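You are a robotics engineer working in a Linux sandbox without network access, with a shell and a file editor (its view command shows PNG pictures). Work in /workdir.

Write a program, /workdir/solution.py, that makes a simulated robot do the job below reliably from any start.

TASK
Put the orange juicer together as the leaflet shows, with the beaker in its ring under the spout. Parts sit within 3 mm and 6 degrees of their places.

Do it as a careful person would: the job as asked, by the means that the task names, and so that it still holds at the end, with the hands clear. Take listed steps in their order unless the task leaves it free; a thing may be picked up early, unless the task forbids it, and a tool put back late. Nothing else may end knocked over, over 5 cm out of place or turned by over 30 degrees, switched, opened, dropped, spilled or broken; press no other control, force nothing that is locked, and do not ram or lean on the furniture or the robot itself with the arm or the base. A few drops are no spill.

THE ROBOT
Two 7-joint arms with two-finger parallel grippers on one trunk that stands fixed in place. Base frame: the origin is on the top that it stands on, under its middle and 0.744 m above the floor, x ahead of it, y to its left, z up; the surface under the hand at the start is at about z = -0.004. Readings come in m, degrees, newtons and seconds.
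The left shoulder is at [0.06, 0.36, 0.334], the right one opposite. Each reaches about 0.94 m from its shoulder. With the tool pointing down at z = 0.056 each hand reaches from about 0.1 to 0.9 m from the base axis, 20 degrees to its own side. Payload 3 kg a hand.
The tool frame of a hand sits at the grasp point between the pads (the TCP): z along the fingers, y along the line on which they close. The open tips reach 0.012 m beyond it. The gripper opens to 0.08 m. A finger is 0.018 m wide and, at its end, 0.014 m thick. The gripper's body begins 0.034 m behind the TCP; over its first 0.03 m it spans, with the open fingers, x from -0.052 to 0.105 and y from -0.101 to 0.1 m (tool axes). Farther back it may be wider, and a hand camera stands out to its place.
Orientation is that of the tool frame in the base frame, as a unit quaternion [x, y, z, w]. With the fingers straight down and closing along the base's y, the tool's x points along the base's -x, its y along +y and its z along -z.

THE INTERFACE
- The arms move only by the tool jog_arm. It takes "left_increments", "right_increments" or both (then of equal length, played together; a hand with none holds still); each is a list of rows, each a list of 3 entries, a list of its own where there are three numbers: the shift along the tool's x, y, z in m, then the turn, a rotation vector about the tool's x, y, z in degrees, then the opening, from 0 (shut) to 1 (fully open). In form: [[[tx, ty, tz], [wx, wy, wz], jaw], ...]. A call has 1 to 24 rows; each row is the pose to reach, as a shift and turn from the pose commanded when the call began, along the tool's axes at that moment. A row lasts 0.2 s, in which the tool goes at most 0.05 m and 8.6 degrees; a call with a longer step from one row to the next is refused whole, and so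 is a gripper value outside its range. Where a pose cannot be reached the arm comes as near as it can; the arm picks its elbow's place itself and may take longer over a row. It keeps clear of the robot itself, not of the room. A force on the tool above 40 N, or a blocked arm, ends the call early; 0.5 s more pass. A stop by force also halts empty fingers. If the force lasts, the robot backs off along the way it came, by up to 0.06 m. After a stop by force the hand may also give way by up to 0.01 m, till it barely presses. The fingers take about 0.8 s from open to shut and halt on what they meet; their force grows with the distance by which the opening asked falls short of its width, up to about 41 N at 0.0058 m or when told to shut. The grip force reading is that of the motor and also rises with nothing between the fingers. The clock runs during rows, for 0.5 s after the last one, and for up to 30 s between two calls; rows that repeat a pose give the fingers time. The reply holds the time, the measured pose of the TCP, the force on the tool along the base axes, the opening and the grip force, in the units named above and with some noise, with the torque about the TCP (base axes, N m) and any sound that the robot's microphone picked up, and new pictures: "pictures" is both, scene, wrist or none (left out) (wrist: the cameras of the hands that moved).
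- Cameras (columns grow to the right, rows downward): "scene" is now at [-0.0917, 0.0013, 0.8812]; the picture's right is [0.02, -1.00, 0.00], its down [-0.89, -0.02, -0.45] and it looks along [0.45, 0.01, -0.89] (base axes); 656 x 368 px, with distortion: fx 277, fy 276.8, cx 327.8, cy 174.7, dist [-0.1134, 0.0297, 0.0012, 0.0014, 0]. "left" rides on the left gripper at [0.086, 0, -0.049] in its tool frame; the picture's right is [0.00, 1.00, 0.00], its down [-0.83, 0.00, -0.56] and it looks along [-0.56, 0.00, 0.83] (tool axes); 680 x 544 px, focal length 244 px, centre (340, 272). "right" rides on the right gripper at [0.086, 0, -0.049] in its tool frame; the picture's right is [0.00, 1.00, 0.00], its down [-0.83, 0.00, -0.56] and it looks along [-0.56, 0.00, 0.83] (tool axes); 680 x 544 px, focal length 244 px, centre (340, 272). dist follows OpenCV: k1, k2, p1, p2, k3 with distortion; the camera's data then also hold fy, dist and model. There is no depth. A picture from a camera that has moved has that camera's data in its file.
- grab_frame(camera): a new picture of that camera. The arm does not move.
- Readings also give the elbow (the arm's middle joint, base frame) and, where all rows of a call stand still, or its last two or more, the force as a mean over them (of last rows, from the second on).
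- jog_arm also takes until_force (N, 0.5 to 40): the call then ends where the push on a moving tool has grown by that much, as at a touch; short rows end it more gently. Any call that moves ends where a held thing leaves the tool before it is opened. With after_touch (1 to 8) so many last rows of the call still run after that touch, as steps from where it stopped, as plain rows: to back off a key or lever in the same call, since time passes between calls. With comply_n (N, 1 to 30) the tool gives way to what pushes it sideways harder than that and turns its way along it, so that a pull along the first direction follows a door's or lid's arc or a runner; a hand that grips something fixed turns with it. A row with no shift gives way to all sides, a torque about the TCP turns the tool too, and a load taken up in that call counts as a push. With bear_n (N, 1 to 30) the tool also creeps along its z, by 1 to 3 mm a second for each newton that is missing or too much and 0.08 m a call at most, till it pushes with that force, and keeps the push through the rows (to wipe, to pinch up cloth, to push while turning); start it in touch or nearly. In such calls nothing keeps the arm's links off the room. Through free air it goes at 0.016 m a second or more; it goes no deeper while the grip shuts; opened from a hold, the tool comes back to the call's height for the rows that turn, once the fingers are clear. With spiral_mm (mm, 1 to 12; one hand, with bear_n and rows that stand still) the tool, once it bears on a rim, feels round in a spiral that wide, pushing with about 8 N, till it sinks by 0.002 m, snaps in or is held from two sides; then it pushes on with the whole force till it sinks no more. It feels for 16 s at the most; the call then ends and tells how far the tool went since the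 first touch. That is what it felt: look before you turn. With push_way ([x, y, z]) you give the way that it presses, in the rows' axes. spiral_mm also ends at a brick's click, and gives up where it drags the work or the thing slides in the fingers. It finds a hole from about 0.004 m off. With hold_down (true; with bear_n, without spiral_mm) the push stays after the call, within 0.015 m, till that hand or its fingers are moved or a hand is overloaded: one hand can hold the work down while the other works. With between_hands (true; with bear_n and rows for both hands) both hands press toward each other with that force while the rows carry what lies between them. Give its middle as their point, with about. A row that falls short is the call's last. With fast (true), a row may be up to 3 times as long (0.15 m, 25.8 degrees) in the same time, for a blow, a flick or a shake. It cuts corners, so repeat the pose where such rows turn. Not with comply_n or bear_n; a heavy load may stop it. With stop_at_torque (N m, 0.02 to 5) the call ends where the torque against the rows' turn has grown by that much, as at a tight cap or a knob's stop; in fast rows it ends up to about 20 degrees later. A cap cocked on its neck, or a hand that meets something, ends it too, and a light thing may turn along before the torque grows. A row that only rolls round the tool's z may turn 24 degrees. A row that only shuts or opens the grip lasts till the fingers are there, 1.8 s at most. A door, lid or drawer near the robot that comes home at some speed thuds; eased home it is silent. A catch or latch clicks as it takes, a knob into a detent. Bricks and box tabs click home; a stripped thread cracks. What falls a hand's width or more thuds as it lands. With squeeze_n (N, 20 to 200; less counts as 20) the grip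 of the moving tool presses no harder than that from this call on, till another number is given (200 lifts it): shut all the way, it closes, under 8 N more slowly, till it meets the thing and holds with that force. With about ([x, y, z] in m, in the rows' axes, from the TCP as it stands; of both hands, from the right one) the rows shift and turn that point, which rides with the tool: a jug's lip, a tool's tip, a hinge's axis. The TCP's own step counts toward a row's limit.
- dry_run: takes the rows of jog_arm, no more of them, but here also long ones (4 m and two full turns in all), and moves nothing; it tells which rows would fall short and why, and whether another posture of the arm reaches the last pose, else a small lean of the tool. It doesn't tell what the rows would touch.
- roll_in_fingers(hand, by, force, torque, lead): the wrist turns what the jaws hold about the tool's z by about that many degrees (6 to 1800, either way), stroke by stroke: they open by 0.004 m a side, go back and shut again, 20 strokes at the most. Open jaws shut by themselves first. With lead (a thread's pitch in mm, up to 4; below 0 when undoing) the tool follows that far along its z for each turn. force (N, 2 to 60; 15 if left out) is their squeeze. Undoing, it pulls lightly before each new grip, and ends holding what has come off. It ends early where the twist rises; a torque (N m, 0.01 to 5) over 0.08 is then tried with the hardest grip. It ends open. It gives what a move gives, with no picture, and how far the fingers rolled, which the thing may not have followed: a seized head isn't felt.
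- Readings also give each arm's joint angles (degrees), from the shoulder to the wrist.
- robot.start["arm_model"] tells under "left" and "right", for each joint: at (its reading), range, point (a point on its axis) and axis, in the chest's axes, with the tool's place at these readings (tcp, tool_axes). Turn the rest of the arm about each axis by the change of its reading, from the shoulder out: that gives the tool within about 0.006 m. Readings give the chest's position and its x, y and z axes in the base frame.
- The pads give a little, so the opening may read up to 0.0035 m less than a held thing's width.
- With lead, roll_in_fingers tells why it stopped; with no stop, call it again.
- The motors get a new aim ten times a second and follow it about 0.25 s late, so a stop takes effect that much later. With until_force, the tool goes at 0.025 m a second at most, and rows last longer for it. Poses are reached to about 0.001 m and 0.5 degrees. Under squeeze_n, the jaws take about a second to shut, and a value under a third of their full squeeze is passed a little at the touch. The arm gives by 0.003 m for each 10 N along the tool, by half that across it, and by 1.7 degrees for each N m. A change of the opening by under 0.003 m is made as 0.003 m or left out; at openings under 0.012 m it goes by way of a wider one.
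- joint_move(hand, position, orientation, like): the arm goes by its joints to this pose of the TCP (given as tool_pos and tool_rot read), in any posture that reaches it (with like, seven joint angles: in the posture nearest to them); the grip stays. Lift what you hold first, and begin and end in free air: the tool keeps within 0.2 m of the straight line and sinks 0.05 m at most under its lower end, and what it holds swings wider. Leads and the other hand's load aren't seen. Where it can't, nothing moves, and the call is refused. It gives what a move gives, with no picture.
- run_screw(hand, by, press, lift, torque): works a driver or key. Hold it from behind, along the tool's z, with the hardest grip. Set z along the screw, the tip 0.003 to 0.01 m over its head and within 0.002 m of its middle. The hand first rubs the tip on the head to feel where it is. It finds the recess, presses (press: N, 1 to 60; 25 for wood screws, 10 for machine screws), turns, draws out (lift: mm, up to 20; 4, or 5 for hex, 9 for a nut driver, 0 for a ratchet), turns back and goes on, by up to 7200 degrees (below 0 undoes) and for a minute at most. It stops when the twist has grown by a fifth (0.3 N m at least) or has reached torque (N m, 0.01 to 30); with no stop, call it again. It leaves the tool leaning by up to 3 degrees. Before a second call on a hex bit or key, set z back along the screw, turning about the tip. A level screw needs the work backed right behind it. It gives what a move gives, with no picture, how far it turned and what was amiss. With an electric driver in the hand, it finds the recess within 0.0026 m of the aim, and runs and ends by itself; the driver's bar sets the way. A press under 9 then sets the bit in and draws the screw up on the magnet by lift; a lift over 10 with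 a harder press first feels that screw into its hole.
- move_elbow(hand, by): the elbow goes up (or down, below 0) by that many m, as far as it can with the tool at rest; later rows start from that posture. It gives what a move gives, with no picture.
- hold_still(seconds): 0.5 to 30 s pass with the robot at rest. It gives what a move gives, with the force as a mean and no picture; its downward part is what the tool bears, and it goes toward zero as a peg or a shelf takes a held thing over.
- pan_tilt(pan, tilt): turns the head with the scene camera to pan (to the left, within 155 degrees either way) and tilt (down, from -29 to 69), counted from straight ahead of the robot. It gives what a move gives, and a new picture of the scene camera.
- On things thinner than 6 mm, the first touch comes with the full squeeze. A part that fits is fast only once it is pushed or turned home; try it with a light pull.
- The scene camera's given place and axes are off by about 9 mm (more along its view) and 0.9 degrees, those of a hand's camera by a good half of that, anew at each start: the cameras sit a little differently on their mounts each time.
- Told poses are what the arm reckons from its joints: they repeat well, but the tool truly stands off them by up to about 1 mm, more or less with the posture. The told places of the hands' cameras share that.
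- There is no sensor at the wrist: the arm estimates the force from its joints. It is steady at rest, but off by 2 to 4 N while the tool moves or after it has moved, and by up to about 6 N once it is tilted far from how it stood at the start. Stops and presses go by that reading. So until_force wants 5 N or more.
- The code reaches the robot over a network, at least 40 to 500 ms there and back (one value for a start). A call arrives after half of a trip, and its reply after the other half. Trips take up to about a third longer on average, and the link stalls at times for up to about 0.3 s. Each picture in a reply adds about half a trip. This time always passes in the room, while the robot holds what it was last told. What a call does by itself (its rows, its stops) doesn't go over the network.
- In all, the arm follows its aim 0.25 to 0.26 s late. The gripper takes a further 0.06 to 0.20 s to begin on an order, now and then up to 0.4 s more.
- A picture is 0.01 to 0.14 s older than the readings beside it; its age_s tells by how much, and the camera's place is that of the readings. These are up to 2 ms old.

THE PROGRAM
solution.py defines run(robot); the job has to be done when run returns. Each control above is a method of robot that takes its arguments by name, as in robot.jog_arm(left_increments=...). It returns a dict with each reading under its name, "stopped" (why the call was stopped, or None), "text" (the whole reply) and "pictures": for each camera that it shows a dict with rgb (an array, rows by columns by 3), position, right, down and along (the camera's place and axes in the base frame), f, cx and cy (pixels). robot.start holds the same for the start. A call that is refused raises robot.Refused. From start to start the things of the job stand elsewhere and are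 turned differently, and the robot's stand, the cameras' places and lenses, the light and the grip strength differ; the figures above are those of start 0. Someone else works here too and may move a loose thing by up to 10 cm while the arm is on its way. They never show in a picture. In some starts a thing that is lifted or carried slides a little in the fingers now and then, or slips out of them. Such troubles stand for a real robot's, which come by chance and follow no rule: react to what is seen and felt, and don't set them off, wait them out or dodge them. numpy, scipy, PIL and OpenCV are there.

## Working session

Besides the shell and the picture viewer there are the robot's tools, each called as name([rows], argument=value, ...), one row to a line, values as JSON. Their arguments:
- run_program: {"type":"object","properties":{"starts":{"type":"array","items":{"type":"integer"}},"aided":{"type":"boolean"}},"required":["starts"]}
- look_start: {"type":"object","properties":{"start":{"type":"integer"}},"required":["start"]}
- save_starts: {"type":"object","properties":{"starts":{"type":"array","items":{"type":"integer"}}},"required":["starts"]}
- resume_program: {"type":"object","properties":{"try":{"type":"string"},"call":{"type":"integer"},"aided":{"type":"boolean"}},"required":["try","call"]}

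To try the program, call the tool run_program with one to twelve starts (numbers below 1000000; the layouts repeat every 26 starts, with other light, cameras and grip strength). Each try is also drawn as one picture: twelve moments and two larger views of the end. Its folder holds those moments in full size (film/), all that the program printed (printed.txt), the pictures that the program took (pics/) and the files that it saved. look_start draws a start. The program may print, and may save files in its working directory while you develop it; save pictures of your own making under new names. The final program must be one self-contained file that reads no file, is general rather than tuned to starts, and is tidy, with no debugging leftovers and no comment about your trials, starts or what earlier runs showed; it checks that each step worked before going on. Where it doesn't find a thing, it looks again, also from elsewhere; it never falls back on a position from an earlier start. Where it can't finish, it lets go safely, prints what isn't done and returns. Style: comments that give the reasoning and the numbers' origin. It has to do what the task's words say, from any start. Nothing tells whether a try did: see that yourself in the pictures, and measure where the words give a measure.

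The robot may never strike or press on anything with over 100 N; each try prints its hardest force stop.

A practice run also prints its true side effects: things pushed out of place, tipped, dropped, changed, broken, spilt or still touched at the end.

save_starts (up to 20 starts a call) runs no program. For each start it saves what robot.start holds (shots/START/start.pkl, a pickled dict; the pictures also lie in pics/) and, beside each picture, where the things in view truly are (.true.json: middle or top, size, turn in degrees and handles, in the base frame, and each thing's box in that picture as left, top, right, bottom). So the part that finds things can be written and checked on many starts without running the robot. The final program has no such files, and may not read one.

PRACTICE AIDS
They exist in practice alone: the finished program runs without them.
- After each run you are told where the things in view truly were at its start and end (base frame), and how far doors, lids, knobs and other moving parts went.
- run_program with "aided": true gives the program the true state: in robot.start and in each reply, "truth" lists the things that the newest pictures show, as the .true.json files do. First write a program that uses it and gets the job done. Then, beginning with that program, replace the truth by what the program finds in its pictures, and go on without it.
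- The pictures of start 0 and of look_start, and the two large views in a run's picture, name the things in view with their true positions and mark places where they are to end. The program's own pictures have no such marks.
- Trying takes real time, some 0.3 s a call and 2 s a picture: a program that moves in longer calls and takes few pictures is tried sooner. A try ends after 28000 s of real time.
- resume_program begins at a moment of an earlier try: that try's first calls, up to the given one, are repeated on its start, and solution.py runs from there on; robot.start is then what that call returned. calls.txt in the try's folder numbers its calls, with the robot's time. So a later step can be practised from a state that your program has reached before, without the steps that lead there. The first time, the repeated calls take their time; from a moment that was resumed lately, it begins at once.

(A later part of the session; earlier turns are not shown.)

```bash
cd /workdir/dev; cat src/40_arm.py src/50_shapes.py src/55_parts.py src/60_vision.py
```

```text
# ---------------------------------------------------------------------------
# The robot's controls
# ---------------------------------------------------------------------------
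FULL_OPENING = 0.08


class Link:
    """Makes the calls and keeps the newest of every reading."""

    def __init__(self, robot):
        self.robot = robot
        self.readings = dict(robot.start)

    def call(self, control, **arguments):
        reply = getattr(self.robot, control)(**arguments)
        self.readings.update(reply)
        return reply


class Arm:
    def __init__(self, link, side):
        self.link, self.side = link, side
        self.mount = np.eye(4)  # how its camera sits off the place that the robot tells
        self.part = self.grip = None  # what it holds, and the tool's pose in that part's frame
        self.jaw = min(self.width / FULL_OPENING, 1.0)

    def reading(self, name):
        return np.array(self.link.readings[f"{self.side}_{name}"], float)

    @property
    def joints(self):
        return self.reading("joint angles")

    @property
    def tool(self):
        return pose(self.reading("tool_pos"), Rotation.from_quat(self.reading("tool_rot")).as_matrix())

    @property
    def width(self):
        return float(self.reading("grip_width"))

    @property
    def held(self):
        """The frame of the part in the hand."""
        return self.tool @ inverse(self.grip)

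    def rows(self, targets, step):
        """Rows through the target poses; 8 degrees keeps within a row's limit."""
        here = inverse(self.tool)
        rows, before = [], np.zeros(6)
        for target in targets:
            move = here @ target
            after = np.concatenate([move[:3, 3], Rotation.from_matrix(move[:3, :3]).as_rotvec(degrees=True)])
            count = 1 + int(max(np.linalg.norm((after - before)[:3]) / step,
                                np.linalg.norm((after - before)[3:]) / 8))
            rows += [[row[:3].tolist(), row[3:].tolist(), self.jaw]
                     for row in np.linspace(before, after, count + 1)[1:]]
            before = after
        return rows

    def jog(self, rows, **options):
        return self.link.call("jog_arm", **{f"{self.side}_increments": rows}, **options)

    def slide(self, target, step=0.02, **options):
        """Go straight to a pose and settle there; returns why the call was stopped, if it was."""
        for _ in range(5):
            rows = self.rows([target], step)
            stopped = self.jog((rows + rows[-1:])[:24], **options)["stopped"]
            if stopped or len(rows) < 24:
                break
        return stopped

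    def can_slide(self, targets):
        reply = self.link.call("dry_run", **{f"{self.side}_increments": self.rows(targets, 0.03)[:24]})
        return "fall short" not in reply["text"]

    def set_jaws(self, opening, **options):
        self.jaw = float(np.clip(opening / FULL_OPENING, 0, 1))
        return self.jog([[[0, 0, 0], [0, 0, 0], self.jaw]] * 2, **options)

    def hop(self, joints):
        """One joint move; False if the robot refuses it or is stopped on the way."""
        tool = tool_pose(self.side, joints)
        try:
            reply = self.link.call("joint_move", hand=self.side, position=tool[:3, 3].tolist(),
                                   orientation=Rotation.from_matrix(tool[:3, :3]).as_quat().tolist(),
                                   like=joints.tolist())
        except self.link.robot.Refused:
            return False
        return not reply["stopped"]


# ---------------------------------------------------------------------------
# Shapes: what a camera can see of a thing, as short pieces of edge between two faces
# ---------------------------------------------------------------------------
MM = 0.001
EDGE = np.dtype([("point", float, 3), ("along", float, 3), ("faces", float, (2, 3)),
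                 ("crease", float), ("clear", bool), ("round", bool)])


@dataclass
class Shape:
    """Edge pieces, and the solids that hide what is behind them.

    A piece shows where one of its faces turns away from the camera, and with the weight
    of its crease where both are seen. The pieces marked round look the same at any yaw.
    """
    edges: np.ndarray
    profiles: list = field(default_factory=list)  # solids of revolution: (frame, rows of radius and z)
    hulls: list = field(default_factory=list)  # convex solids: the planes of their faces
    corners: list = field(default_factory=list)  # points round each solid of either kind

    def __add__(self, other):
        return Shape(np.concatenate([self.edges, other.edges]),
                     self.profiles + other.profiles, self.hulls + other.hulls, self.corners + other.corners)

    def only(self, chosen):
        return Shape(self.edges[chosen], self.profiles, self.hulls, self.corners)

    def at(self, frame):
        """The same shape, set at a frame."""
        edges, axes = self.edges.copy(), frame[:3, :3]
        edges["point"] = placed(frame, edges["point"])
        edges["along"], edges["faces"] = edges["along"] @ axes.T, edges["faces"] @ axes.T
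        edges["round"] &= np.hypot(*frame[:2, 3]) < 0.005 and tilt_of(frame) < 5
        return Shape(edges, [(frame @ own, profile) for own, profile in self.profiles],
                     [planes @ inverse(frame) for planes in self.hulls], [placed(frame, points) for points in self.corners])

    def hides(self, points, eye):
        """Which points a solid hides from the eye; both are in the shape's frame."""
        hidden = np.zeros(len(points), bool)
        with np.errstate(invalid="ignore", divide="ignore"):
            for planes in self.hulls:
                hidden |= crosses_hull(planes, points, eye - points)
            for frame, profile in self.profiles:
                hidden |= crosses_lathe(profile, placed(inverse(frame), points), (eye - points) @ frame[:3, :3])
        return hidden


def crosses_hull(planes, points, sights):
    closing = sights @ planes[:, :3].T
    crossing = -(points @ planes[:, :3].T + planes[:, 3]) / closing
    return np.where(closing < 0, crossing, 0).max(1, initial=0) < np.where(closing >= 0, crossing, 1).min(1, initial=1)


def crosses_lathe(profile, points, sights):
    """Each stretch of the profile sweeps a cone; solve for the share of it where a line of sight hits."""
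    (radius, z), (widening, rise) = profile[:-1].T, np.diff(profile, axis=0).T
    start, rate = (z - points[:, 2:]) / sights[:, 2:], rise / sights[:, 2:]
    pp, ps, ss = ((u[:, :2] * v[:, :2]).sum(1, keepdims=True)
                  for u, v in ((points, points), (points, sights), (sights, sights)))
    a = ss * rate ** 2 - widening ** 2
    b = rate * (ps + start * ss) - radius * widening
    c = pp + 2 * start * ps + start ** 2 * ss - radius ** 2
    share = (np.sqrt(b * b - a * c) * [[[1]], [[-1]]] - b) / a
    return ((np.abs(share - 0.5) <= 0.5) & (np.abs(start + share * rate - 0.5) < 0.5)).any((0, 2))


def pieces(starts, ends, faces=0.0, creases=1.0, step=5.3):
    """Straight edges in pieces no longer than the step. Without faces they show from every side."""
    whole = np.zeros(starts.shape[:-1], EDGE)
    whole["point"], whole["along"], whole["faces"], whole["crease"] = starts, ends - starts, faces, creases
    counts = (np.linalg.norm(ends - starts, axis=-1).ravel() / step).astype(int) + 1
    edges = np.repeat(whole.ravel(), counts)
    edges["along"] *= MM / np.repeat(counts, counts)[:, None]
    edges["point"] = MM * edges["point"] + np.concatenate([np.arange(n) + 0.5 for n in counts])[:, None] * edges["along"]
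    edges["clear"] = not np.any(faces)
    return edges


def loft(loops, creases, corner):
    """Edges of the skin over loops of points (loops, corners, 3) that run counterclockwise."""
    onward = np.roll(loops, -1, 1)
    normals = unit(np.cross(onward[1:] - loops[:-1], loops[1:] - onward[:-1]))
    return np.concatenate([
        pieces(loops[1:-1], onward[1:-1], np.stack([normals[:-1], normals[1:]], 2), np.array(creases)[1:-1, None], 8),
        pieces(loops[:-1], loops[1:], np.stack([np.roll(normals, 1, 1), normals], 2),
               corner * (np.abs(normals[..., Z]) < 0.5))])


def polygon(sides, first=0.0):
    return rot(Z, first + np.arange(sides) * 360 / sides)[:, :2, X]


def lathe(profile, clear=False):
    """A solid of revolution. The profile's rows (radius, z, crease) run outward, up and inward."""
    profile = np.array(profile, float)
    ring = polygon(60 if profile[:, 0].max() > 45 else 36 if profile[:, 0].max() > 18 else 24)
    ring = ring * 2 / (1 + np.cos(np.pi / len(ring)))  # corners and sides straddle the true circle
    loops = np.array([np.c_[radius * ring, np.full(len(ring), z)] for radius, z, _ in profile])
    edges = loft(loops, profile[:, 2], 0)
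    edges["clear"], edges["round"] = clear, True
    if clear:
        return Shape(edges)
    return Shape(edges, profiles=[(np.eye(4), MM * profile[:, :2])], corners=[MM * loops[:, ::2].reshape(-1, 3)])


def block(outline, bottom, top, crease=0.6, corner=0.4):
    """An upright prism on a convex, counterclockwise outline."""
    outline = np.array(outline, float)
    middle = 0 * outline + outline.mean(0)
    loops = np.array([np.c_[loop, np.full(len(outline), z)]
                      for loop, z in ((middle, bottom), (outline, bottom), (outline, top), (middle, top))])
    return Shape(loft(loops, (0, 0, crease, 0), corner)) + solid(loops[1:3].reshape(-1, 3))


def solid(corners):
    """The convex hull of some corners, which only hides things."""
    corners = MM * np.array(corners, float)
    return Shape(np.zeros(0, EDGE), hulls=[np.unique(ConvexHull(corners).equations.round(9), axis=0)], corners=[corners])


def rectangle(x0, x1, y0, y1):
    return [(x0, y0), (x1, y0), (x1, y1), (x0, y1)]


def hexagon(across_flats):
    return polygon(6, 30) * across_flats / np.sqrt(3)


def mirrored(half):
    """A counterclockwise outline from its half at positive x."""
    return half + [(-x, y) for x, y in half[::-1]]


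def lines(*ends, step=5.3):
    return Shape(pieces(*np.array(ends, float).swapaxes(0, 1), step=step))


def loop(outline, z):
    corners = [(x, y, z) for x, y in outline]
    return lines(*zip(corners, corners[1:] + corners[:1]))


# Sizes in mm, fitted to calibrated pictures. Each part stands on z = 0, round its own axis;
# the base's ring and fork and the bowl's spout lie toward -y.
RING = pose((0, -109 * MM, 0))
BOARD = pose((0, -0.0963, 0.005), rot(X, -30))
SHAPES = {
    "base": (lathe([(65, 10.3, 0), (64.1, 10.3, 0.5), (58.4, 91.6, 0), (57.9, 91.6, 0.6), (57.9, 99.4, 0.6), (55, 100.5, 0),
                    (0, 100.5, 0)])
             + lathe([(15, 100.5, 0), (13.7, 100.5, 0.4), (13.7, 116, 0.5), (0, 116, 0)])
             + loop(hexagon(11.9), 116.1)
             + lathe([(32, 10.3, 0), (31.1, 10.3, 1), (31.1, 15.4, 0.2), (27.2, 15.4, 0.2), (27.2, 10.3, 1), (0, 10.3, 0)]).at(RING)
             + block(mirrored([(22.1, -145.7), (35.3, -139.7), (44, -128.4), (65.8, -40.1),
                               (65.8, 40.9), (56.5, 57.3), (40.5, 65.9)]), 2.5, 10.3, 0.4, 0)
             + solid([(x, y, z) for x in (-17, 17) for y in (-78, -58) for z in (90, 104)])),
    "beaker": lathe([(0, 0, 0), (26, 0.8, 0.6), (29.1, 75, 1), (26.1, 75, 1), (23.2, 4.1, 1), (0, 4.1, 0)], clear=True),
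    "spindle": block(hexagon(11.9), 0, 69.6),
    "holder": block(rectangle(-29.9, 29.9, -29.9, 29.9), 0, 23.4),
    "bowl": (lathe([(0, 0, 0), (54.3, 0, 0), (67.9, 9.6, 0), (68.1, 44.8, 1), (64.9, 44.8, 1), (64.8, 11.1, 0.5),
                    (58.1, 3.7, 0.5), (18, 3.7, 0), (18, 21.2, 0.6), (15.5, 21.2, 0.8), (15.5, 0, 0)])
             + block(rectangle(-9.4, -6.8, -99, -57), 0, 11.1, 1, 0) + block(rectangle(6.8, 9.4, -99, -57), 0, 11.1, 1, 0)
             + solid([(x, y, z) for x in (-8, 8) for y in (-99, -57) for z in (0, 3.5)])),
    "strainer": lathe([(0, 0, 0), (63, 0.9, 0), (62.9, 11.2, 0.6), (60, 11.2, 0.6), (60, 4.3, 0.3), (15.9, 4.3, 0.3),
                       (15.9, 15.5, 0.6), (7.4, 15.5, 0.8), (7.4, 0, 0)]),
    "lemon cone": lathe([(0, 0, 0), (27, 0, 0), (27, 2.9, 0.4), (21, 2.9, 0.3), (20.8, 12, 0), (18.4, 22, 0),
                         (13.3, 32, 0), (6.3, 40, 0), (0, 42.8, 0)]),
    "orange cone": lathe([(0, 0, 0), (28.8, 0, 0), (28.9, 12, 0), (25.7, 25, 0), (19.8, 38, 0), (8.5, 50, 0),
                          (0, 54, 0)]),
    "cover": (lathe([(0, 0, 0), (63.2, 0, 0.3), (63.2, 8.5, 0.6), (68.7, 8.5, 1), (62.8, 11.8, 0), (55.8, 48.4, 0),
                     (39.9, 65.2, 0.3), (0, 65.2, 0)], clear=True)
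              + lathe([(0, 66.3, 0), (8.9, 66.3, 0), (8.9, 73.6, 0), (12.6, 73.6, 0), (12.8, 75, 0), (12.8, 86.6, 0), (11.9, 88, 0.3), (0, 88, 0)])),
    # The leaflet's board leans back by 30 degrees; its border and the lines between its panels show.
    "leaflet": (lines(*[((u, 0, 0), (u, 0, 300)) for u in (-210, 210)], *[((-210, 0, v), (210, 0, v)) for v in (0, 300)],
                      *[((u, 0, 8), (u, 0, 269)) for u in (-201, -121, -41, 41, 121, 201)], step=10)
                + solid([(u, depth, v) for u in (-208, 208) for depth in (1, 4) for v in (2, 298)])).at(BOARD),
}
# The borders of a finger's rubber tip, and the whole finger as a solid; y points away from the pad.
FINGER = (lines(((8.7, 2, 9.8), (8.7, 7, 9.8)), ((8.7, 9.4, 7), (8.7, 9.5, -5)),
                ((7, 7.7, -6), (-7, 7.7, -6)), ((-8.7, 1.5, -5.3), (-8.7, 5.5, -5.3)), step=1.3)
          + solid([(x, y, z) for x in (-8.3, 8.3) for y in (-1, 14) for z in (-5, 8.5)])
          + solid([(x, y, z) for x in (-9, 9) for y, z in ((10.5, -7), (15, -7), (14, -40), (29, -40))]))


# ---------------------------------------------------------------------------
# Seeing: shapes are searched for, and then fitted to, the edges in calibrated pictures
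# ---------------------------------------------------------------------------
@dataclass
class Body:
    shape: Shape
    frame: np.ndarray


def sampled(image, pixels):
    """The image's values at pixel positions (rows, columns, 2)."""
    return cv2.remap(image, pixels.astype(np.float32, copy=False), None, cv2.INTER_LINEAR)


class View:
    """A picture of a hand's camera. The arm's mount corrects where the camera is said to be."""
    PALM_ROW = 470  # the gripper's body may cover the picture below this row

    def __init__(self, arm, picture):
        self.arm, self.tool = arm, arm.tool
        axes = Rotation.from_matrix(np.array([picture[key] for key in ("right", "down", "along")]).T)
        self.told = pose(picture["position"], axes.as_matrix())
        self.focal = float(picture["f"])
        self.centre = np.float32([picture["cx"], picture["cy"]]) - 0.5  # counted from the first pixel's middle
        self.image = cv2.GaussianBlur(picture["rgb"].astype(np.float32), (0, 0), 0.7)
        self.fingers = [Body(FINGER, self.tool @ upright(0, 0, 0, turn) @ pose((0, arm.width / 2, 0)))
                        for turn in (0, 180)]
        self.foreground = list(self.fingers)  # and what they hold
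        across, down = (cv2.Scharr(self.image, -1, *order, scale=1 / 32) for order in ((1, 0), (0, 1)))
        energy = (across ** 2 + down ** 2).sum(2)
        self.grain = max(float(np.sqrt(np.median(energy))), 0.7)
        # Each edge's direction as a vector at twice its angle; it has length 1 at any edge well above the grain.
        self.directions = (np.dstack([(across ** 2 - down ** 2).sum(2), 2 * (across * down).sum(2)])
                           / (energy + (2.5 * self.grain) ** 2)[..., None])
        self.open = np.zeros(energy.shape, np.uint8)
        self.open[2:self.PALM_ROW, 2:-2] = 1

    @property
    def frame(self):
        return self.told @ self.arm.mount

    def pixels(self, local):
        """Where points given in the camera's axes lie in the picture."""
        return local[..., :2] * (self.focal / np.maximum(local[..., 2:], 0.01)) + self.centre

    def shows(self, pixels):
        column, row = pixels[..., 0], pixels[..., 1]
        return (column > 3) & (column < self.image.shape[1] - 4) & (row > 3) & (row < self.PALM_ROW)

    def without(self, bodies):
        """The same view with the foreground and some bodies blanked out, which leaves the rest of the table."""
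        view = copy(self)
        view.open, view.foreground = self.open.copy(), []
        for body in list(bodies) + self.foreground:
            for corners in body.shape.corners:
                pixels = self.pixels(placed(inverse(self.frame) @ body.frame, corners))
                cv2.fillConvexPoly(view.open, cv2.convexHull(pixels.round().astype(np.int32)), 0)
        view.open = cv2.erode(view.open, np.ones((5, 5), np.uint8))
        return view

    def outline(self, body, others=()):
        """The visible edge pieces of a body: their points in the camera's axes, their normals
        in the picture, and weights that grow with their lengths there."""
        edges, camera = body.shape.edges, self.frame
        to_camera = inverse(camera) @ body.frame
        eye = inverse(to_camera)[:3, 3]
        front = (np.einsum("nkj,nj->nk", edges["faces"], eye - edges["point"]) > 0).sum(1)
        weight = np.where(front == 1, np.where(edges["clear"], np.maximum(edges["crease"], 0.5), 1),
                          edges["crease"] * ((front == 2) | edges["clear"]))
        edges, weight = edges[weight > 0], weight[weight > 0]
        local = placed(to_camera, edges["point"])
        along = self.pixels(local + edges["along"] @ to_camera[:3, :3].T) - self.pixels(local)
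        seen = np.flatnonzero(local[:, Z] > 0.03)
        lifted = edges["point"] + 0.0006 * unit(edges["faces"].sum(1))  # clear of the edge's own solid
        for other in [body] + [other for other in others if other is not body]:
            to_other = inverse(other.frame) @ body.frame
            seen = seen[~other.shape.hides(placed(to_other, lifted[seen]), placed(to_other, eye))]
        weight = weight * np.minimum(np.linalg.norm(along, axis=1), 8)
        return local[seen], unit(along[seen] @ [[0, 1], [-1, 0]]), weight[seen]

    def nearest_edges(self, pixels, normals, reach):
        """How far along its normal an edge lies from each pixel, and how sure (0 to 1) that is.

        All edges within about the reach have a say, the nearer and clearer ones more.
        """
        steps = 0.5 * np.arange(-int(5 * reach) - 3, int(5 * reach) + 4)
        line = pixels[:, None] + steps[:, None] * normals[:, None]
        aside = 1.2 * normals[:, None] @ [[0, 1], [-1, 0]]
        left, middle, right = (sampled(self.image, line + k * aside) for k in (-1, 0, 1))
        colours = (left + middle + right) / 3
        slope = np.linalg.norm(colours[:, 2:] - colours[:, :-2], axis=2)
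        askew = np.linalg.norm(left - right, axis=2)[:, 2:-2] / 2.4
        before, here, after = slope[:, :-2], slope[:, 1:-1], slope[:, 2:]
        offsets = steps[2:-2] + np.clip(0.25 * (before - after) / np.minimum(before - 2 * here + after, -1e-6), -0.3, 0.3)
        clearness = (here > before) * (here >= after) * here ** 2 / (here ** 2 + (3 * self.grain) ** 2 + (2.5 * askew) ** 2)
        says = clearness ** 2 * np.exp(-0.5 * (offsets / reach) ** 2)
        return (says * offsets).sum(1) / (says.sum(1) + 1e-9), says.max(1)

    def equations(self, body, others, reach):
        """Weighted rows (slopes by a twist of the camera's axes, miss in pixels) for a body's edges."""
        local, normals, weight = self.outline(body, list(others) + self.foreground)
        inside = self.shows(self.pixels(local))
        local, normals, weight = local[inside], normals[inside], weight[inside]
        if not len(local):
            return np.zeros((0, 6)), np.zeros(0), np.zeros(2)
        miss, sure = self.nearest_edges(self.pixels(local), normals, reach)
        slope = np.c_[normals, -(normals * local[:, :2]).sum(1) / local[:, Z]] * self.focal / local[:, 2:]
        # Neighbouring pieces share their errors: 6 pixels of edge count as one measurement.
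        root = np.sqrt(weight / 6 * sure) / reach
        return np.c_[slope, np.cross(local, slope)] * root[:, None], miss * root, np.array([weight @ sure, weight.sum()])


def twist_change(frame):
    """The matrix that turns a twist along a frame's own axes into one along its parent's."""
    axes = frame[:3, :3]
    return np.block([[axes, np.cross(frame[:3, 3], axes.T).T], [np.zeros((3, 3)), axes]])


def leeway(aside, up, lean, turn):
    """Standard deviations of a twist, from metres and degrees."""
    return np.array([aside, aside, up, *np.radians([lean, lean, turn])])


MOUNT_ERROR = leeway(0.0035, 0.006, 0.4, 0.4)  # from the data sheet; z is along the view
REACHES = (2.5, 2.0, 1.5, 1.5, 1.0, 1.0, 0.7, 0.7, 0.7)  # pixels, from one round of a fit to the next


def fit(views, bodies, others, pivot, sigmas, reaches=REACHES):
    """Move bodies as one onto the edges in the views, by a twist of the pivot that stays within the sigmas.

    Returns the pivot's new frame and the share of the visible outline that lies on edges.
    """
    now = pivot
    for reach in reaches:
        normal, pull, tally = np.diag(sigmas ** -2.0), -twist_between(pivot, now) / sigmas ** 2, 0
        for view in views:
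            for body in bodies:
                slopes, miss, found = view.equations(body, list(others) + list(bodies), reach)
                slopes = slopes @ twist_change(inverse(view.frame) @ now)
                normal, pull, tally = normal + slopes.T @ slopes, pull + slopes.T @ miss, tally + found
        moved = nudged(now, np.linalg.solve(normal, pull))
        for body in bodies:
            body.frame = moved @ inverse(now) @ body.frame
        now = moved
    return now, tally[0] / (tally[1] + 30)


def calibrate(arm, views, bodies, reaches):
    """Fit the camera's mount, the table's height and the bodies' places on it, all at once.

    Views from all round tell the mount's turn and its shift across the tool; the finger tips
    tell its shift along the tool.
    """
    prior = np.concatenate([MOUNT_ERROR, [0.01], np.tile([0.05, 0.05, 0.5], len(bodies))]) ** -2.0
    for reach in reaches:
        normal, pull = np.diag(prior), np.zeros(len(prior))
        pull[:6] = -twist_between(np.eye(4), arm.mount) * prior[:6]
        for view in views:
            for k, body in enumerate(bodies + view.fingers):
                slopes, miss, _ = view.equations(body, bodies, reach)
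                rows = np.zeros((len(miss), len(prior)))
                rows[:, :6] = -slopes
                if k < len(bodies):
                    own = slopes @ twist_change(inverse(view.frame) @ body.frame)
                    rows[:, [7 + 3 * k, 8 + 3 * k, 6, 9 + 3 * k]] = own[:, [0, 1, 2, 5]]
                normal, pull = normal + rows.T @ rows, pull + rows.T @ miss
        step = np.linalg.solve(normal, pull)
        arm.mount = nudged(arm.mount, step[:6])
        for body, (x, y, turn) in zip(bodies, step[7:].reshape(-1, 3)):
            body.frame = body.frame @ upright(x, y, step[6], np.degrees(turn))


def scan(views, shape, frames, shifts, others=(), blur=1.5):
    """Scores (frames, shifts), from 0 to about 1, of how well the views show the shape so placed.

    The outline is worked out once for each frame, so the shifts have to be a few centimetres at most.
    """
    total, seen = np.zeros((2, len(frames), len(shifts)))
    for view in views:
        directions = cv2.GaussianBlur(view.directions * view.open[..., None], (0, 0), blur) * float(np.hypot(1, blur / 1.5))
        moves = (shifts @ view.frame[:3, :3]).astype(np.float32)
        for k, frame in enumerate(frames):
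            local, normals, weight = view.outline(Body(shape, frame), list(others) + view.foreground)
            if len(local) < 3:
                continue
            chosen = np.searchsorted(np.cumsum(weight), (np.arange(SCAN_SAMPLES) + 0.5) / SCAN_SAMPLES * weight.sum())
            pixels = view.pixels(local[chosen].astype(np.float32) + moves[:, None])
            wanted = np.c_[normals[:, 0] ** 2 - normals[:, 1] ** 2, 2 * normals.prod(1)][chosen]
            share = np.sqrt(weight.sum()) / SCAN_SAMPLES
            total[k] += share * (sampled(directions, pixels).reshape(len(shifts), -1) @ np.float32(wanted.ravel()))
            seen[k] += share * sampled(view.open, pixels).sum(1)
    return total / (seen + 2 + len(views))


SCAN_SAMPLES = 64


def score_at(views, shape, frame, others=()):
    return scan(views, shape, [frame], np.zeros((1, 3)), others, blur=1)[0, 0]


def grid(half, step, heights=(0.0,)):
    """Shifts over a square."""
    line = step * np.arange(-round(half / step), round(half / step) + 1)
    return np.stack(np.meshgrid(line, line, heights), -1).reshape(-1, 3)


def best_places(views, shape, frames, shifts, others=(), blur=1.5, count=1, free=None):
    """The best few (score, frame) pairs of a scan, at least 0.015 m apart and where free allows."""
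    scores = scan(views, shape, frames, shifts, others, blur)
    places = np.array(frames)[:, None, :3, 3] + shifts
    if free:
        scores[~free(places)] = -1
    found = []
    for _ in range(count):
        k, i = np.unravel_index(scores.argmax(), scores.shape)
        found.append((scores[k, i], shifted(frames[k], shifts[i])))
        scores[np.linalg.norm(places - places[k, i], axis=2) < 0.015] = -1
    return found


def mount_from_fingers(views):
    """A first guess of a camera's mount: the shift that brings the finger tips onto their edges."""
    shifts = grid(0.0096, 0.0008, np.arange(-0.016, 0.016, 0.0012))
    scores = sum(scan([view], FINGER, [finger.frame for finger in view.fingers], shifts @ view.frame[:3, :3].T).sum(0)
                 for view in views)
    return pose(-shifts[scores.argmax()])
```

```bash
cd /workdir/dev; cat src/65_world.py src/68_plans.py src/70_job.py
```

```text
# ---------------------------------------------------------------------------
# The juicer, and what is known of where its parts are
# ---------------------------------------------------------------------------
@dataclass(frozen=True)
class Part:
    name: str
    seat: np.ndarray  # its place in the base's frame
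    entry: float  # the height over its seat at which the fit begins
    lift: float  # a height over its seat at which it clears all that is below
    grip: float  # the height over its foot at which the jaws take it
    opening: float
    width: float  # what the jaws read when they hold it


PARTS = {part.name: part for part in (  # in the leaflet's order; step 1 is the base itself
    Part("beaker", raised(RING, 0.0103), 0.006, 0.06, 0.070, 0.076, 0.057),
    Part("spindle", pose(0.100 * UP), 0.016, 0.055, 0.055, 0.04, 0.012),
    Part("bowl", pose(0.1003 * UP), 0.017, 0.095, 0.039, 0.03, 0.004),
    Part("strainer", pose(0.122 * UP), 0.048, 0.08, 0.018, 0.055, 0.031),
    Part("lemon cone", pose(0.138 * UP), 0.032, 0.06, 0.0165, 0.06, 0.041),
    Part("orange cone", pose(0.141 * UP), 0.04, 0.07, 0.023, 0.075, 0.056),
    Part("cover", pose(0.137 * UP), 0.009, 0.085, 0.083, 0.05, 0.025))}
PERIODS = {"base": 360, "bowl": 360, "leaflet": 360, "holder": 90, "spindle": 60}  # the rest is round
IN_HOLDER = pose(0.005 * UP)  # where the spindle waits

# The room that each thing takes up: (y, half x, half y, border, bottom, top) of upright prisms, in mm.
BULK = {
    "base": [(-40, 46, 86, 20, 0, 16), (0, 0, 0, 64, 0, 55), (0, 0, 0, 61, 0, 101), (0, 0, 0, 14, 0, 116),
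             (-67, 16, 10, 0, 90, 113)],
    "beaker": [(0, 0, 0, 29, 0, 75)],
    "spindle": [(0, 0, 0, 7, 0, 70)],
    "holder": [(0, 30, 30, 0, 0, 24)],
    "bowl": [(0, 0, 0, 68, 0, 45), (-83, 10, 16, 0, 0, 12)],
    "strainer": [(0, 0, 0, 63, 0, 11), (0, 0, 0, 16, 0, 16)],
    "lemon cone": [(0, 0, 0, 27, 0, 3), (0, 0, 0, 21, 0, 28), (0, 0, 0, 15, 0, 43)],
    "orange cone": [(0, 0, 0, 29, 0, 33), (0, 0, 0, 22, 0, 54)],
    "cover": [(0, 0, 0, 69, 0, 12), (0, 0, 0, 62, 0, 55), (0, 0, 0, 50, 0, 66), (0, 0, 0, 13, 0, 88)],
}
WALL_FOOT = lines(((0, -600, 0), (0, 600, 0)), step=15)
ON_TABLE = leeway(0.003, 1e-6, 1e-4, 2.5)  # a thing that stands can only slide and turn
TABLE_TILES = [(x, y) for x in np.arange(0, 0.71, 0.1) for y in np.arange(-0.5, 0.61, 0.1)]  # the arms' reach


def bulk(name, frame):
    if name == "leaflet":  # the board, the table under it, and the leg that props it up
        return [prism(frame @ BOARD, 0.21, 0.003, 0, 0, 0.3), prism(frame, 0.21, 0.09, 0, 0, 0.015),
                prism(frame @ pose((0, 0.096, 0), rot(X, 9)), 0.21, 0.003, 0, 0, 0.268)]
    return [prism(frame @ pose((0, MM * y, 0)), *MM * np.array(sizes)) for y, *sizes in BULK[name]]


def turned(frame, yaw):
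    """The frame turned about the vertical through its origin."""
    return pose(frame[:3, 3], rot(Z, yaw) @ frame[:3, :3])


class World:
    SEEN = 0.3  # bare table and other things score up to about 0.25 in a scan, the thing itself 0.45 or more

    def __init__(self):
        self.bodies = {}
        self.installed = []
        self.table = -0.004
        self.wall = None

    def frame(self, name):
        return self.bodies[name].frame

    def seat(self, name):
        """Where a part belongs. The cover goes into the bowl, which has 2 mm of play on the base."""
        seat = self.frame("base") @ PARTS[name].seat
        if name == "cover":
            seat[:2, 3] = self.frame("bowl")[:2, 3]
        return upright(*seat[:3, 3], yaw_of(seat))

    def group(self, name):
        """A thing with all that it carries."""
        if name == "base":
            return [name] + self.installed
        if name == "holder" and "spindle" in self.bodies and np.linalg.norm(
                (inverse(self.frame(name) @ IN_HOLDER) @ self.frame("spindle"))[:3, 3]) < 0.006:
            return [name, "spindle"]
        return [name]

    def others(self, names):
        return [body for name, body in self.bodies.items() if name not in names]

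    def things(self, without=()):
        return [piece for name, body in self.bodies.items() if name not in without for piece in bulk(name, body.frame)]

    def room(self):
        """Table, wall and the sides of the work place. Until they are found, a safe guess of all that may stand there."""
        sides = [prism(upright(0, y, 0), 2, 0.5, 0, 0, 1.5) for y in (-1.5, 1.5)]
        if self.wall is None:
            return sides + [prism(np.eye(4), 2, 2, 0, -0.1, 0.2), prism(upright(1.06, 0, 0), 0.5, 2, 0, 0, 1.5),
                            prism(upright(0.7, 0.3, 0), 0.2, 0.5, 0, 0, 0.28)]
        return sides + [prism(np.eye(4), 2, 2, 0, -0.1, self.table - 0.002),
                        prism(self.wall @ pose((0.495, 0, 0)), 0.5, 2, 0, 0, 1.5),
                        prism(upright(0, -1.2, 0), 2, 0.53, 0, 0, 0.1)]  # what lies on the next table

    def shape(self, name):
        """The shape of a thing with all that it carries."""
        shape = SHAPES[name]
        for carried in self.group(name)[1:]:
            shape += SHAPES[carried].at(inverse(self.frame(name)) @ self.frame(carried))
        return shape

    def put(self, name, frame):
        for carried in self.group(name)[1:]:
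            self.bodies[carried].frame = frame @ inverse(self.frame(name)) @ self.frame(carried)
        self.bodies[name] = Body(SHAPES[name], frame)

    def refine(self, name, views, frame):
        """(score, frame) of the best fit close to a frame."""
        shape, others = self.shape(name), self.others(self.group(name))
        turns = range(-30, 30, 5) if name == "spindle" else (-2, 0, 2) if name in PERIODS else (0,)
        frame = best_places(views, shape, [turned(frame, turn) for turn in turns], grid(0.004, 0.0008), others)[0][1]
        frame = fit(views, [Body(shape, frame)], others, frame, ON_TABLE)[0]
        return score_at(views, shape, frame, others), frame

    def search(self, name, views, tiles, heights=(0.0,)):
        """(score, frame) of the best place for an upright thing on the free parts of some tiles of the table.

        Where a thing has a round body, that is found first, and then its yaw by the rest of it.
        """
        shape, group = self.shape(name), self.group(name)
        others, taken, is_round = self.others(group), self.things(group) + TRUNK, shape.edges["round"]
        body, yaws = (shape.only(is_round), [0]) if is_round.any() else (shape, range(0, PERIODS[name], 23))
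        radius = MM * max(max(row[1], row[3]) for row in BULK[name])
        places = best_places([view.without(others) for view in views], body,
                             [upright(x, y, self.table, yaw) for x, y in tiles for yaw in yaws],
                             grid(0.048, 0.004), blur=1.5 + (len(heights) > 1), count=3,
                             free=lambda places: gaps(taken, places + 0.008 * UP).min(-1) > radius - 0.01)
        found = []
        for _, frame in places:
            frame = best_places(views, body, [frame], grid(0.006, 0.0015, heights), others)[0][1]
            if name in PERIODS:
                frames = [turned(frame, yaw) for yaw in range(0, PERIODS[name], 3)]
                frame = best_places(views, shape.only(~is_round), frames, grid(0, 1), others)[0][1]
            found.append(self.refine(name, views, frame))
        return max(found, key=lambda pair: pair[0])

    def follow(self, name, views, tiles=None):
        """Find a thing where it was or, since someone may have moved it, nearby. False if it isn't seen."""
        score, frame = self.refine(name, views, self.frame(name))
        if score < 0.7:
            other_score, other_frame = self.search(name, views, tiles or grid(0.1, 0.1)[:, :2] + frame[:2, 3])
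            if other_score > max(1.25 * score, self.SEEN + 0.1):
                score, frame = other_score, other_frame
        if score > self.SEEN:
            self.put(name, frame)
        return score > self.SEEN

    def in_plain_view(self, name, view):
        body = Body(self.shape(name), self.frame(name))
        local, _, weight = view.outline(body, self.others(self.group(name)) + view.foreground)
        return weight @ view.shows(view.pixels(local)) > 0.7 * view.outline(body)[2].sum()

    def find_surroundings(self, views):
        """The leaflet stands at the back and faces the robot; the wall meets the table behind everything."""
        leaflet = SHAPES["leaflet"]
        frames = [upright(x, y, self.table, yaw) for x in (0.5, 0.7) for y in np.arange(-0.5, 0.61, 0.2)
                  for yaw in range(-122, -57, 4)]
        score, frame = max((best_places(views, leaflet, [turned(frame, yaw) for yaw in range(-3, 4)],
                                        grid(0.012, 0.002), blur=1)[0]
                            for _, frame in best_places(views, leaflet, frames, grid(0.1, 0.008), blur=2.5, count=12)),
                           key=lambda pair: pair[0])
        if score < 0.5:
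            raise Trouble("the leaflet is not to be seen")
        self.put("leaflet", frame)
        frames = [upright(x, 0, self.table, yaw) for x in (0.55, 0.65, 0.75, 0.85) for yaw in np.arange(-27, 27.1, 0.75)]
        score, wall = best_places(views, WALL_FOOT, frames, np.outer(np.arange(-0.05, 0.05, 0.003), (1, 0, 0)),
                                  self.others(()), blur=2)[0]
        if score < self.SEEN:
            raise Trouble("the wall is not to be seen")
        return wall

    def calibrate(self, views, reaches):
        """Calibrate each hand's camera on all that has been found; the arms agree on the table's height."""
        heights = []
        for arm in dict.fromkeys(view.arm for view in views):
            bodies = [body for name, body in self.bodies.items() if name != "leaflet"]
            calibrate(arm, [view for view in views if view.arm is arm], bodies, reaches)
            heights.append(self.frame("base")[2, 3])
        self.table = np.mean(heights)
        for body in self.bodies.values():
            body.frame = raised(body.frame, self.table - heights[-1])

    def discover(self, views):
        """Find everything, large things first, so that their edges don't pass for small ones."""
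        self.bodies = {}
        for arm in dict.fromkeys(view.arm for view in views):
            arm.mount = mount_from_fingers([view for view in views if view.arm is arm])
        score, base = self.search("base", views, TABLE_TILES, heights=np.arange(-0.012, 0.013, 0.003))
        if score < self.SEEN:
            raise Trouble("the base is not to be seen")
        self.put("base", base)
        self.calibrate(views, (3, 3) + REACHES)
        wall = self.find_surroundings(views)
        for name in ("bowl", "strainer", "cover", "orange cone", "lemon cone", "holder", "beaker"):
            score, frame = self.search(name, views, TABLE_TILES)
            if score < self.SEEN:
                raise Trouble(f"the {name} is not to be seen")
            self.put(name, frame)
        self.calibrate(views, REACHES[2:])
        self.put("spindle", self.frame("holder") @ IN_HOLDER)
        self.wall = wall


# ---------------------------------------------------------------------------
# Choosing a hand, a grip and the ways to the part and to its seat
# ---------------------------------------------------------------------------
PARK = np.array([-130.0, -8, 0, 132, 0, 56, 0])  # the hand hangs beside the table, out of the other arm's way
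HOVER = 0.07  # from this height over a grip, the camera sees the part and all within 0.1 m of it
PITCHES = ((0,), (15, -15, 28, -28))  # the hand leans only where it can't reach upright
BOWL_WALL = 0.0665  # radius of the middle of the wall


def downward(yaw, pitch=0.0):
    return rot(Z, yaw) @ FINGERS_DOWN @ rot(Y, pitch)


def grips(part, pitch):
    """Tool poses in the part's frame. The bowl is too wide for the jaws, so they take its wall, away from the spout."""
    if part.name == "bowl":
        return [upright(0, 0, 0, bearing) @ pose((0, BOWL_WALL, part.grip), downward(flip, pitch))
                for bearing in range(-135, 136, 15) for flip in (0, 180)]
    return [pose(part.grip * UP, downward(90, pitch))]


def alike(part, frame):
    """Frames in which the part fills the same room."""
    return [frame @ upright(0, 0, 0, turn) for turn in range(0, 360, PERIODS.get(part.name, 15))]


def ways_to_pick(part, frame, grip):
    """The spout tells the bowl's yaw, so it should point to the camera's side, where the wall doesn't hide it."""
    cost = 0.5 * (1 + grip[Y, X]) * (part.name == "bowl")
    return [([raised(same @ grip, HOVER), same @ grip], cost) for same in alike(part, frame)]


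def way_in(part, seat):
    """From the seat to the place over it. The beaker comes from outside, since the fork all but touches its rim."""
    return part.lift * UP - 0.025 * seat[:3, Y] * (part.name == "beaker")


def ways_to_seat(part, seat, grip):
    """The ring tells the base's yaw, so it should lie on the camera's side, where the part doesn't hide it."""
    tools = [same @ grip for same in alike(part, seat)]
    return [([shifted(tool, way_in(part, seat)), tool], 0.3 * (1 + tool[:3, X] @ seat[:3, Y])) for tool in tools]


def load_balls(part, grip):
    """Balls round a held part, in the tool frame."""
    points = SHAPES[part.name].edges["point"]
    points = points[np.unique((points / 0.02).round(), axis=0, return_index=True)[1]]
    return np.c_[placed(inverse(grip), points), np.full(len(points), 0.005)]


# ---------------------------------------------------------------------------
# The job
# ---------------------------------------------------------------------------
SQUEEZE = 40  # N; all parts are rigid
TOUCH = 7  # N; the force reading is off by up to 4 N in motion
SEATED = 0.002  # a part that misses its seat stays at least 0.003 m too high
MOVED = 0.008  # a thing that is this far from where it was last seen has been moved
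SURVEY_HEIGHT = 0.31  # clears the finished juicer and the leaflet
SURVEYS = (((0.37, 0.13),), ((0.27, 0.06), (0.36, 0.32)), ((0.33, 0.0), (0.25, 0.2), (0.3, 0.45)))  # for the left hand
ATTEMPTS = 8


class Slip(Trouble):
    """The part has left the hand."""


class Job:
    def __init__(self, robot):
        self.link = Link(robot)
        self.arms = [Arm(self.link, side) for side in SIDES]
        self.world = World()
        self.rng = np.random.default_rng(0)

    # Moving ----------------------------------------------------------------
    def other(self, arm):
        return self.arms[arm is self.arms[0]]

    def obstacles(self, arm, without=(), parked=False):
        other = self.other(arm)
        return (TRUNK + arm_prisms(other.side, PARK if parked else other.joints)
                + self.world.room() + self.world.things(without))

    def hand(self, arm):
        return hand_balls(arm.width, arm.part and load_balls(arm.part, arm.grip))

    def check_hold(self, arm):
        if arm.part and arm.width < 0.4 * arm.part.width:
            name, frame, arm.part = arm.part.name, arm.held, None
            self.world.put(name, upright(*frame[:2, 3], self.world.table, yaw_of(frame)))
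            raise Slip(f"the {name} slipped out of the fingers")

    def travel(self, arm, goal):
        """Go to a posture through free air. A joint move may end in another posture; then route anew."""
        for _ in range(5):
            hops = Router(arm.side, arm.joints, goal, self.obstacles(arm), self.hand(arm), 0.13, 60, self.rng).route()
            if hops is None:
                return False
            for hop in hops:
                done = arm.hop(hop)
                self.check_hold(arm)
                if hop is hops[-1]:
                    return done
                if not done or np.abs(arm.joints - hop).max() > 10:
                    break
        return False

    def go(self, arm, ways, without=(), hand=None):
        """Go to the beginning of the best of some ways; returns its tool poses, or None."""
        hand = self.hand(arm) if hand is None else hand
        for approach in find_approaches(arm.side, ways, self.obstacles(arm, without), hand, arm.joints, count=4):
            if self.travel(arm, approach.joints) and (len(approach.tools) == 1 or arm.can_slide(approach.tools[1:])):
                return approach.tools
        return None

    def slide(self, arm, tool, **options):
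        """A straight move that has to arrive."""
        stopped = arm.slide(tool, **options)
        self.check_hold(arm)
        if np.linalg.norm(arm.tool[:3, 3] - tool[:3, 3]) > 0.003:
            raise Trouble(f"the {arm.side} hand did not arrive: {stopped}")

    def rise(self, arm, height):
        arm.slide(raised(arm.tool, height))
        self.check_hold(arm)

    def park(self, arm):
        if np.abs(arm.joints - PARK).max() > 15 and not self.travel(arm, PARK):
            raise Trouble(f"the {arm.side} arm finds no way to the side")

    # Looking ---------------------------------------------------------------
    def look(self, arm):
        """A picture is a little older than its readings, so the arm comes to rest first."""
        self.link.call("hold_still", seconds=0.5)
        self.check_hold(arm)
        view = View(arm, self.link.call("grab_frame", camera=arm.side)["pictures"][arm.side])
        if arm.part:
            self.measure_grip(arm, view)
            view.foreground.append(Body(SHAPES[arm.part.name], arm.held))
        return view

    def measure_grip(self, arm, view):
        """Between flat pads a part can slide along them and swing about the line of closing, and little else."""
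        shape, tool = SHAPES[arm.part.name], arm.tool
        swings = [tool @ pose(axes=rot(Y, angle)) @ inverse(arm.grip) for angle in range(-16, 17, 2)]
        slides = grid(0.012, 0.001)[:, [0, 2, 1]] @ tool[:3, :3].T
        loose = arm.part.name == "bowl"
        sigmas = np.array([0.0015, 0.0004, 0.0007, *np.radians([0.5 + 1.5 * loose, 1.5, 0.5 + loose])])
        fits = []
        for trust, frame in ((1.15, arm.held), (1, best_places([view], shape, swings, slides, blur=2)[0][1])):
            body = Body(shape, frame)
            fit([view], [body], (), tool, sigmas)
            fits.append((trust * score_at([view], shape, body.frame), body.frame))
        arm.grip = inverse(max(fits, key=lambda pair: pair[0])[1]) @ tool
        return fits

    def look_round(self, arm, x, y):
        """Views of a place from four sides. The hand's own place varies too, or the calibration couldn't tell its yaw."""
        views, sign = [], np.sign(SHOULDER[arm.side][Y])
        for yaw, back in ((90, -0.05), (0, 0.0), (-90, 0.05), (180, 0.0)):
            axes = downward(sign * yaw, 10)
            ways = [([pose((x, y, SURVEY_HEIGHT) + back * axes[:, X] * (1, 1, 0) + shift, axes)], 30 * np.linalg.norm(shift))
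                    for shift in grid(0.12, 0.06, (0, 0.06))]
            if self.go(arm, ways):
                views.append(self.look(arm))
        return views

    def survey(self, places):
        """Each hand in turn looks its half of the table over."""
        views = []
        for arm in self.arms:
            self.park(self.other(arm))
            arm.set_jaws(FULL_OPENING)
            for x, y in places:
                views += self.look_round(arm, x, y * np.sign(SHOULDER[arm.side][Y]))
        if not views:
            raise Trouble("the hands can't get over the table")
        return views

    def has_stayed(self, arm, name, views):
        """Look at a thing once more, and add the picture to the views. False if it has been moved."""
        world, view = self.world, self.look(arm)
        before = world.frame(name)
        for neighbour in list(world.bodies):
            if (neighbour not in world.installed + [name, "leaflet", "spindle"]
                    and apart(world.frame(neighbour), before) < 0.25 and world.in_plain_view(neighbour, view)):
                world.follow(neighbour, [view])
        if not world.follow(name, [view]):
            self.rise(arm, 0.05)
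            around = self.look_round(arm, *before[:2, 3])
            if not (around and world.follow(name, around)):
                raise Trouble(f"the {name} is not where it was")
            return False
        if apart(world.frame(name), before) > MOVED:
            return False
        views.append(view)
        world.put(name, world.refine(name, views, world.frame(name))[1])
        return True

    # Picking ---------------------------------------------------------------
    def stacked_at(self, frame):
        """The parts that the fingers reach into or over at a place; the grips are chosen to clear them."""
        return [name for name in PARTS if name in self.world.bodies and apart(self.world.frame(name), frame) < 0.01]

    def plans(self, part):
        """(arm, grip) pairs, the best first. Those that don't reach the seat can bring the part nearer."""
        frame, seat, hand, found = self.world.frame(part.name), self.world.seat(part.name), hand_balls(part.opening), []
        for pitches in PITCHES:
            for arm in self.arms:
                at_part = self.obstacles(arm, self.stacked_at(frame), parked=True)
                at_seat = self.obstacles(arm, [part.name] + self.stacked_at(seat), parked=True)
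                for pitch, grip in ((pitch, grip) for pitch in pitches for grip in grips(part, pitch)):
                    for pick in find_approaches(arm.side, ways_to_pick(part, frame, grip), at_part, hand, PARK):
                        put = find_approaches(arm.side, ways_to_seat(part, seat, grip), at_seat, hand, pick.joints)
                        found.append((pick.cost + (put[0].cost if put else 100) + abs(pitch) / 15, arm, grip))
            found.sort(key=lambda plan: plan[0])
            if found and found[0][0] < 6:
                break
        return found

    def pick(self, arm, part, grip):
        """Take a part. False if it turned out to be elsewhere, which calls for a new plan."""
        world, name, views = self.world, part.name, []
        frame = world.frame(name)
        arm.set_jaws(part.opening)
        if not self.go(arm, ways_to_pick(part, frame, grip), self.stacked_at(frame)):
            raise Trouble(f"the {arm.side} hand can't get to the {name}")
        clear = MM * max(row[-1] for row in BULK[name]) - part.grip + 0.02
        for height in (clear, 0, 0):
            if not self.has_stayed(arm, name, views):
                self.rise(arm, 0.05 * bool(views))
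                return False
            self.slide(arm, raised(self.facing(arm, part, world.frame(name), grip) @ grip, height), until_force=10)
        frame = self.facing(arm, part, world.frame(name), grip)
        arm.set_jaws(0, squeeze_n=SQUEEZE)
        if abs(arm.width - part.width) > 0.0012 + 0.04 * part.width:
            width = arm.width
            arm.set_jaws(part.opening)
            self.rise(arm, HOVER)
            raise Trouble(f"the jaws shut to {width:.4f} m on the {name}")
        del world.bodies[name]
        arm.part, arm.grip = part, grip.copy()
        slack = placed(inverse(frame @ grip), arm.tool[:3, 3]) * (1, 0, 1)  # the jaws centre the part between them
        arm.grip = grip @ pose(slack)
        self.slide(arm, raised(arm.tool, HOVER))
        self.look(arm)
        return True

    def facing(self, arm, part, frame, grip):
        """Of the frames in which the part fills the same room, the one that takes the least turn of the hand."""
        turn = yaw_of(inverse(frame) @ arm.tool @ inverse(grip))
        return frame @ upright(0, 0, 0, turn - (wrapped(turn, PERIODS[part.name]) if part.name in PERIODS else 0))

    # Fitting ---------------------------------------------------------------
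    def bring(self, arm):
        """Carry the part to just over its seat, steering by pictures of both."""
        world, part = self.world, arm.part
        for _ in range(4):
            seat = world.seat(part.name)
            if not self.go(arm, ways_to_seat(part, seat, arm.grip), self.stacked_at(seat), hand_balls(part.opening)):
                raise Trouble(f"the {arm.side} hand can't bring the {part.name} to its seat")
            views = []
            for gap in (0.012, 0.003):
                if not self.has_stayed(arm, "base", views):
                    self.rise(arm, part.lift * bool(views))
                    break
                seat = world.seat(part.name)
                aside = way_in(part, seat) * (1, 1, 0) * (gap - 0.003) / part.lift
                self.slide(arm, shifted(self.facing(arm, part, seat, arm.grip) @ arm.grip, aside + (part.entry + gap) * UP),
                           until_force=10)
            else:
                return
        raise Trouble("the base doesn't stay in its place")

    def height(self, arm):
        """How far the held part is over its seat."""
        self.check_hold(arm)
        return arm.held[Z, 3] - self.world.seat(arm.part.name)[Z, 3]

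    def lower(self, arm, depth):
        arm.slide(raised(arm.tool, -depth - 0.008), step=0.01, until_force=TOUCH)

    def insert(self, arm):
        part, still = arm.part, [[[0, 0, 0], [0, 0, 0], 0]] * 10
        turns = {"lemon cone": (8, -16, 24, -32, 40, -48, 54), "spindle": (5, -10, 15, -20), "bowl": (2.5, -5, 7.5, -10)}
        for turn in (0,) + turns.get(part.name, ()):
            if turn:
                self.rise(arm, 0.003)
                self.slide(arm, turned(arm.held, turn) @ arm.grip, stop_at_torque=0.4)
            self.lower(arm, self.height(arm))
            if self.height(arm) > SEATED and not (part.name == "lemon cone" and 0.025 < self.height(arm) < 0.030):
                arm.jog(still, bear_n=12, spiral_mm=3)
                self.lower(arm, self.height(arm))
            if self.height(arm) < SEATED:
                arm.jog(still, bear_n=12)
                return
        raise Trouble(f"the {part.name} stays {self.height(arm):.3f} m over its seat")

    def release(self, arm, frame):
        part, arm.part = arm.part, None
        self.world.put(part.name, frame)
        arm.set_jaws(part.opening)
        self.rise(arm, HOVER)

    def fit_in(self, arm):
        world, part = self.world, arm.part
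        for tries_left in (2, 1, 0):
            self.bring(arm)
            try:
                self.insert(arm)
                break
            except Trouble as trouble:
                if arm.part:
                    self.rise(arm, part.lift - self.height(arm))
                if not (arm.part and tries_left):
                    raise
                print(f"Trying again: {trouble}.")
        self.release(arm, self.facing(arm, part, world.seat(part.name), arm.grip))
        world.installed.append(part.name)
        self.has_stayed(arm, "base", [])

    def set_down(self, arm):
        """Stand the held part on a free spot, by preference in the middle, where both hands reach."""
        part, spots = arm.part, grid(0.3, 0.03) + (0.33, 0, self.world.table)
        room = gaps(self.world.things() + TRUNK, spots + 0.008 * UP).min(1) - np.abs(SHAPES[part.name].edges["point"][:, :2]).max()
        cost = 10 * np.linalg.norm(spots - spots.mean(0), axis=1) - 40 * np.minimum(room, 0.08)
        ways = [([raised(tool, 0.1), raised(tool, 0.012)], cost[k]) for k in np.argsort(cost)[:12] if room[k] > 0.015
                for tool in (upright(*spots[k], yaw) @ arm.grip for yaw in range(0, 360, 30))]
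        if not self.go(arm, ways):
            raise Trouble(f"there is no room to put the {part.name} down")
        self.lower(arm, arm.held[Z, 3] - self.world.table)
        self.check_hold(arm)
        self.release(arm, upright(*arm.held[:2, 3], self.world.table, yaw_of(arm.held)))

    # The whole -------------------------------------------------------------
    def begin(self):
        """Draw the hands back from the wall, which isn't found yet, and look the table over."""
        for arm in self.arms:
            arm.hop(np.array([arm.joints[0], -28, 0, 146, 0, 62, arm.joints[6]]))
        for places in SURVEYS:
            try:
                return self.world.discover(self.survey(places))
            except Trouble as trouble:
                print(f"Looking again: {trouble}.")
        raise Trouble("not everything was found")

    def take_stock(self, name):
        for places in SURVEYS:
            views = self.survey(places)
            missing = [thing for thing in list(self.world.bodies) if thing not in self.world.installed + ["leaflet"]
                       and not self.world.follow(thing, views, TABLE_TILES)]
            if name not in missing and "base" not in missing:
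                return
        raise Trouble(f"not found: {', '.join(missing)}")

    def install(self, part):
        for _ in range(ATTEMPTS):
            plans = self.plans(part)
            if not plans:
                raise Trouble(f"no hand reaches the {part.name}")
            _, arm, grip = plans[0]
            try:
                self.park(self.other(arm))
                if self.pick(arm, part, grip):
                    return self.fit_in(arm)
            except Trouble as trouble:
                print(f"Trying again: {trouble}.")
                self.rise(arm, 0.05)
                if arm.part:
                    self.set_down(arm)
                self.take_stock(part.name)
        raise Trouble(f"the {part.name} did not go in")


def run(robot):
    job = Job(robot)
    try:
        job.begin()
        for part in PARTS.values():
            job.install(part)
        for arm in job.arms:
            job.park(arm)
        print("The juicer is put together.")
    except Trouble as trouble:
        print(f"Not done: {trouble}.")
```

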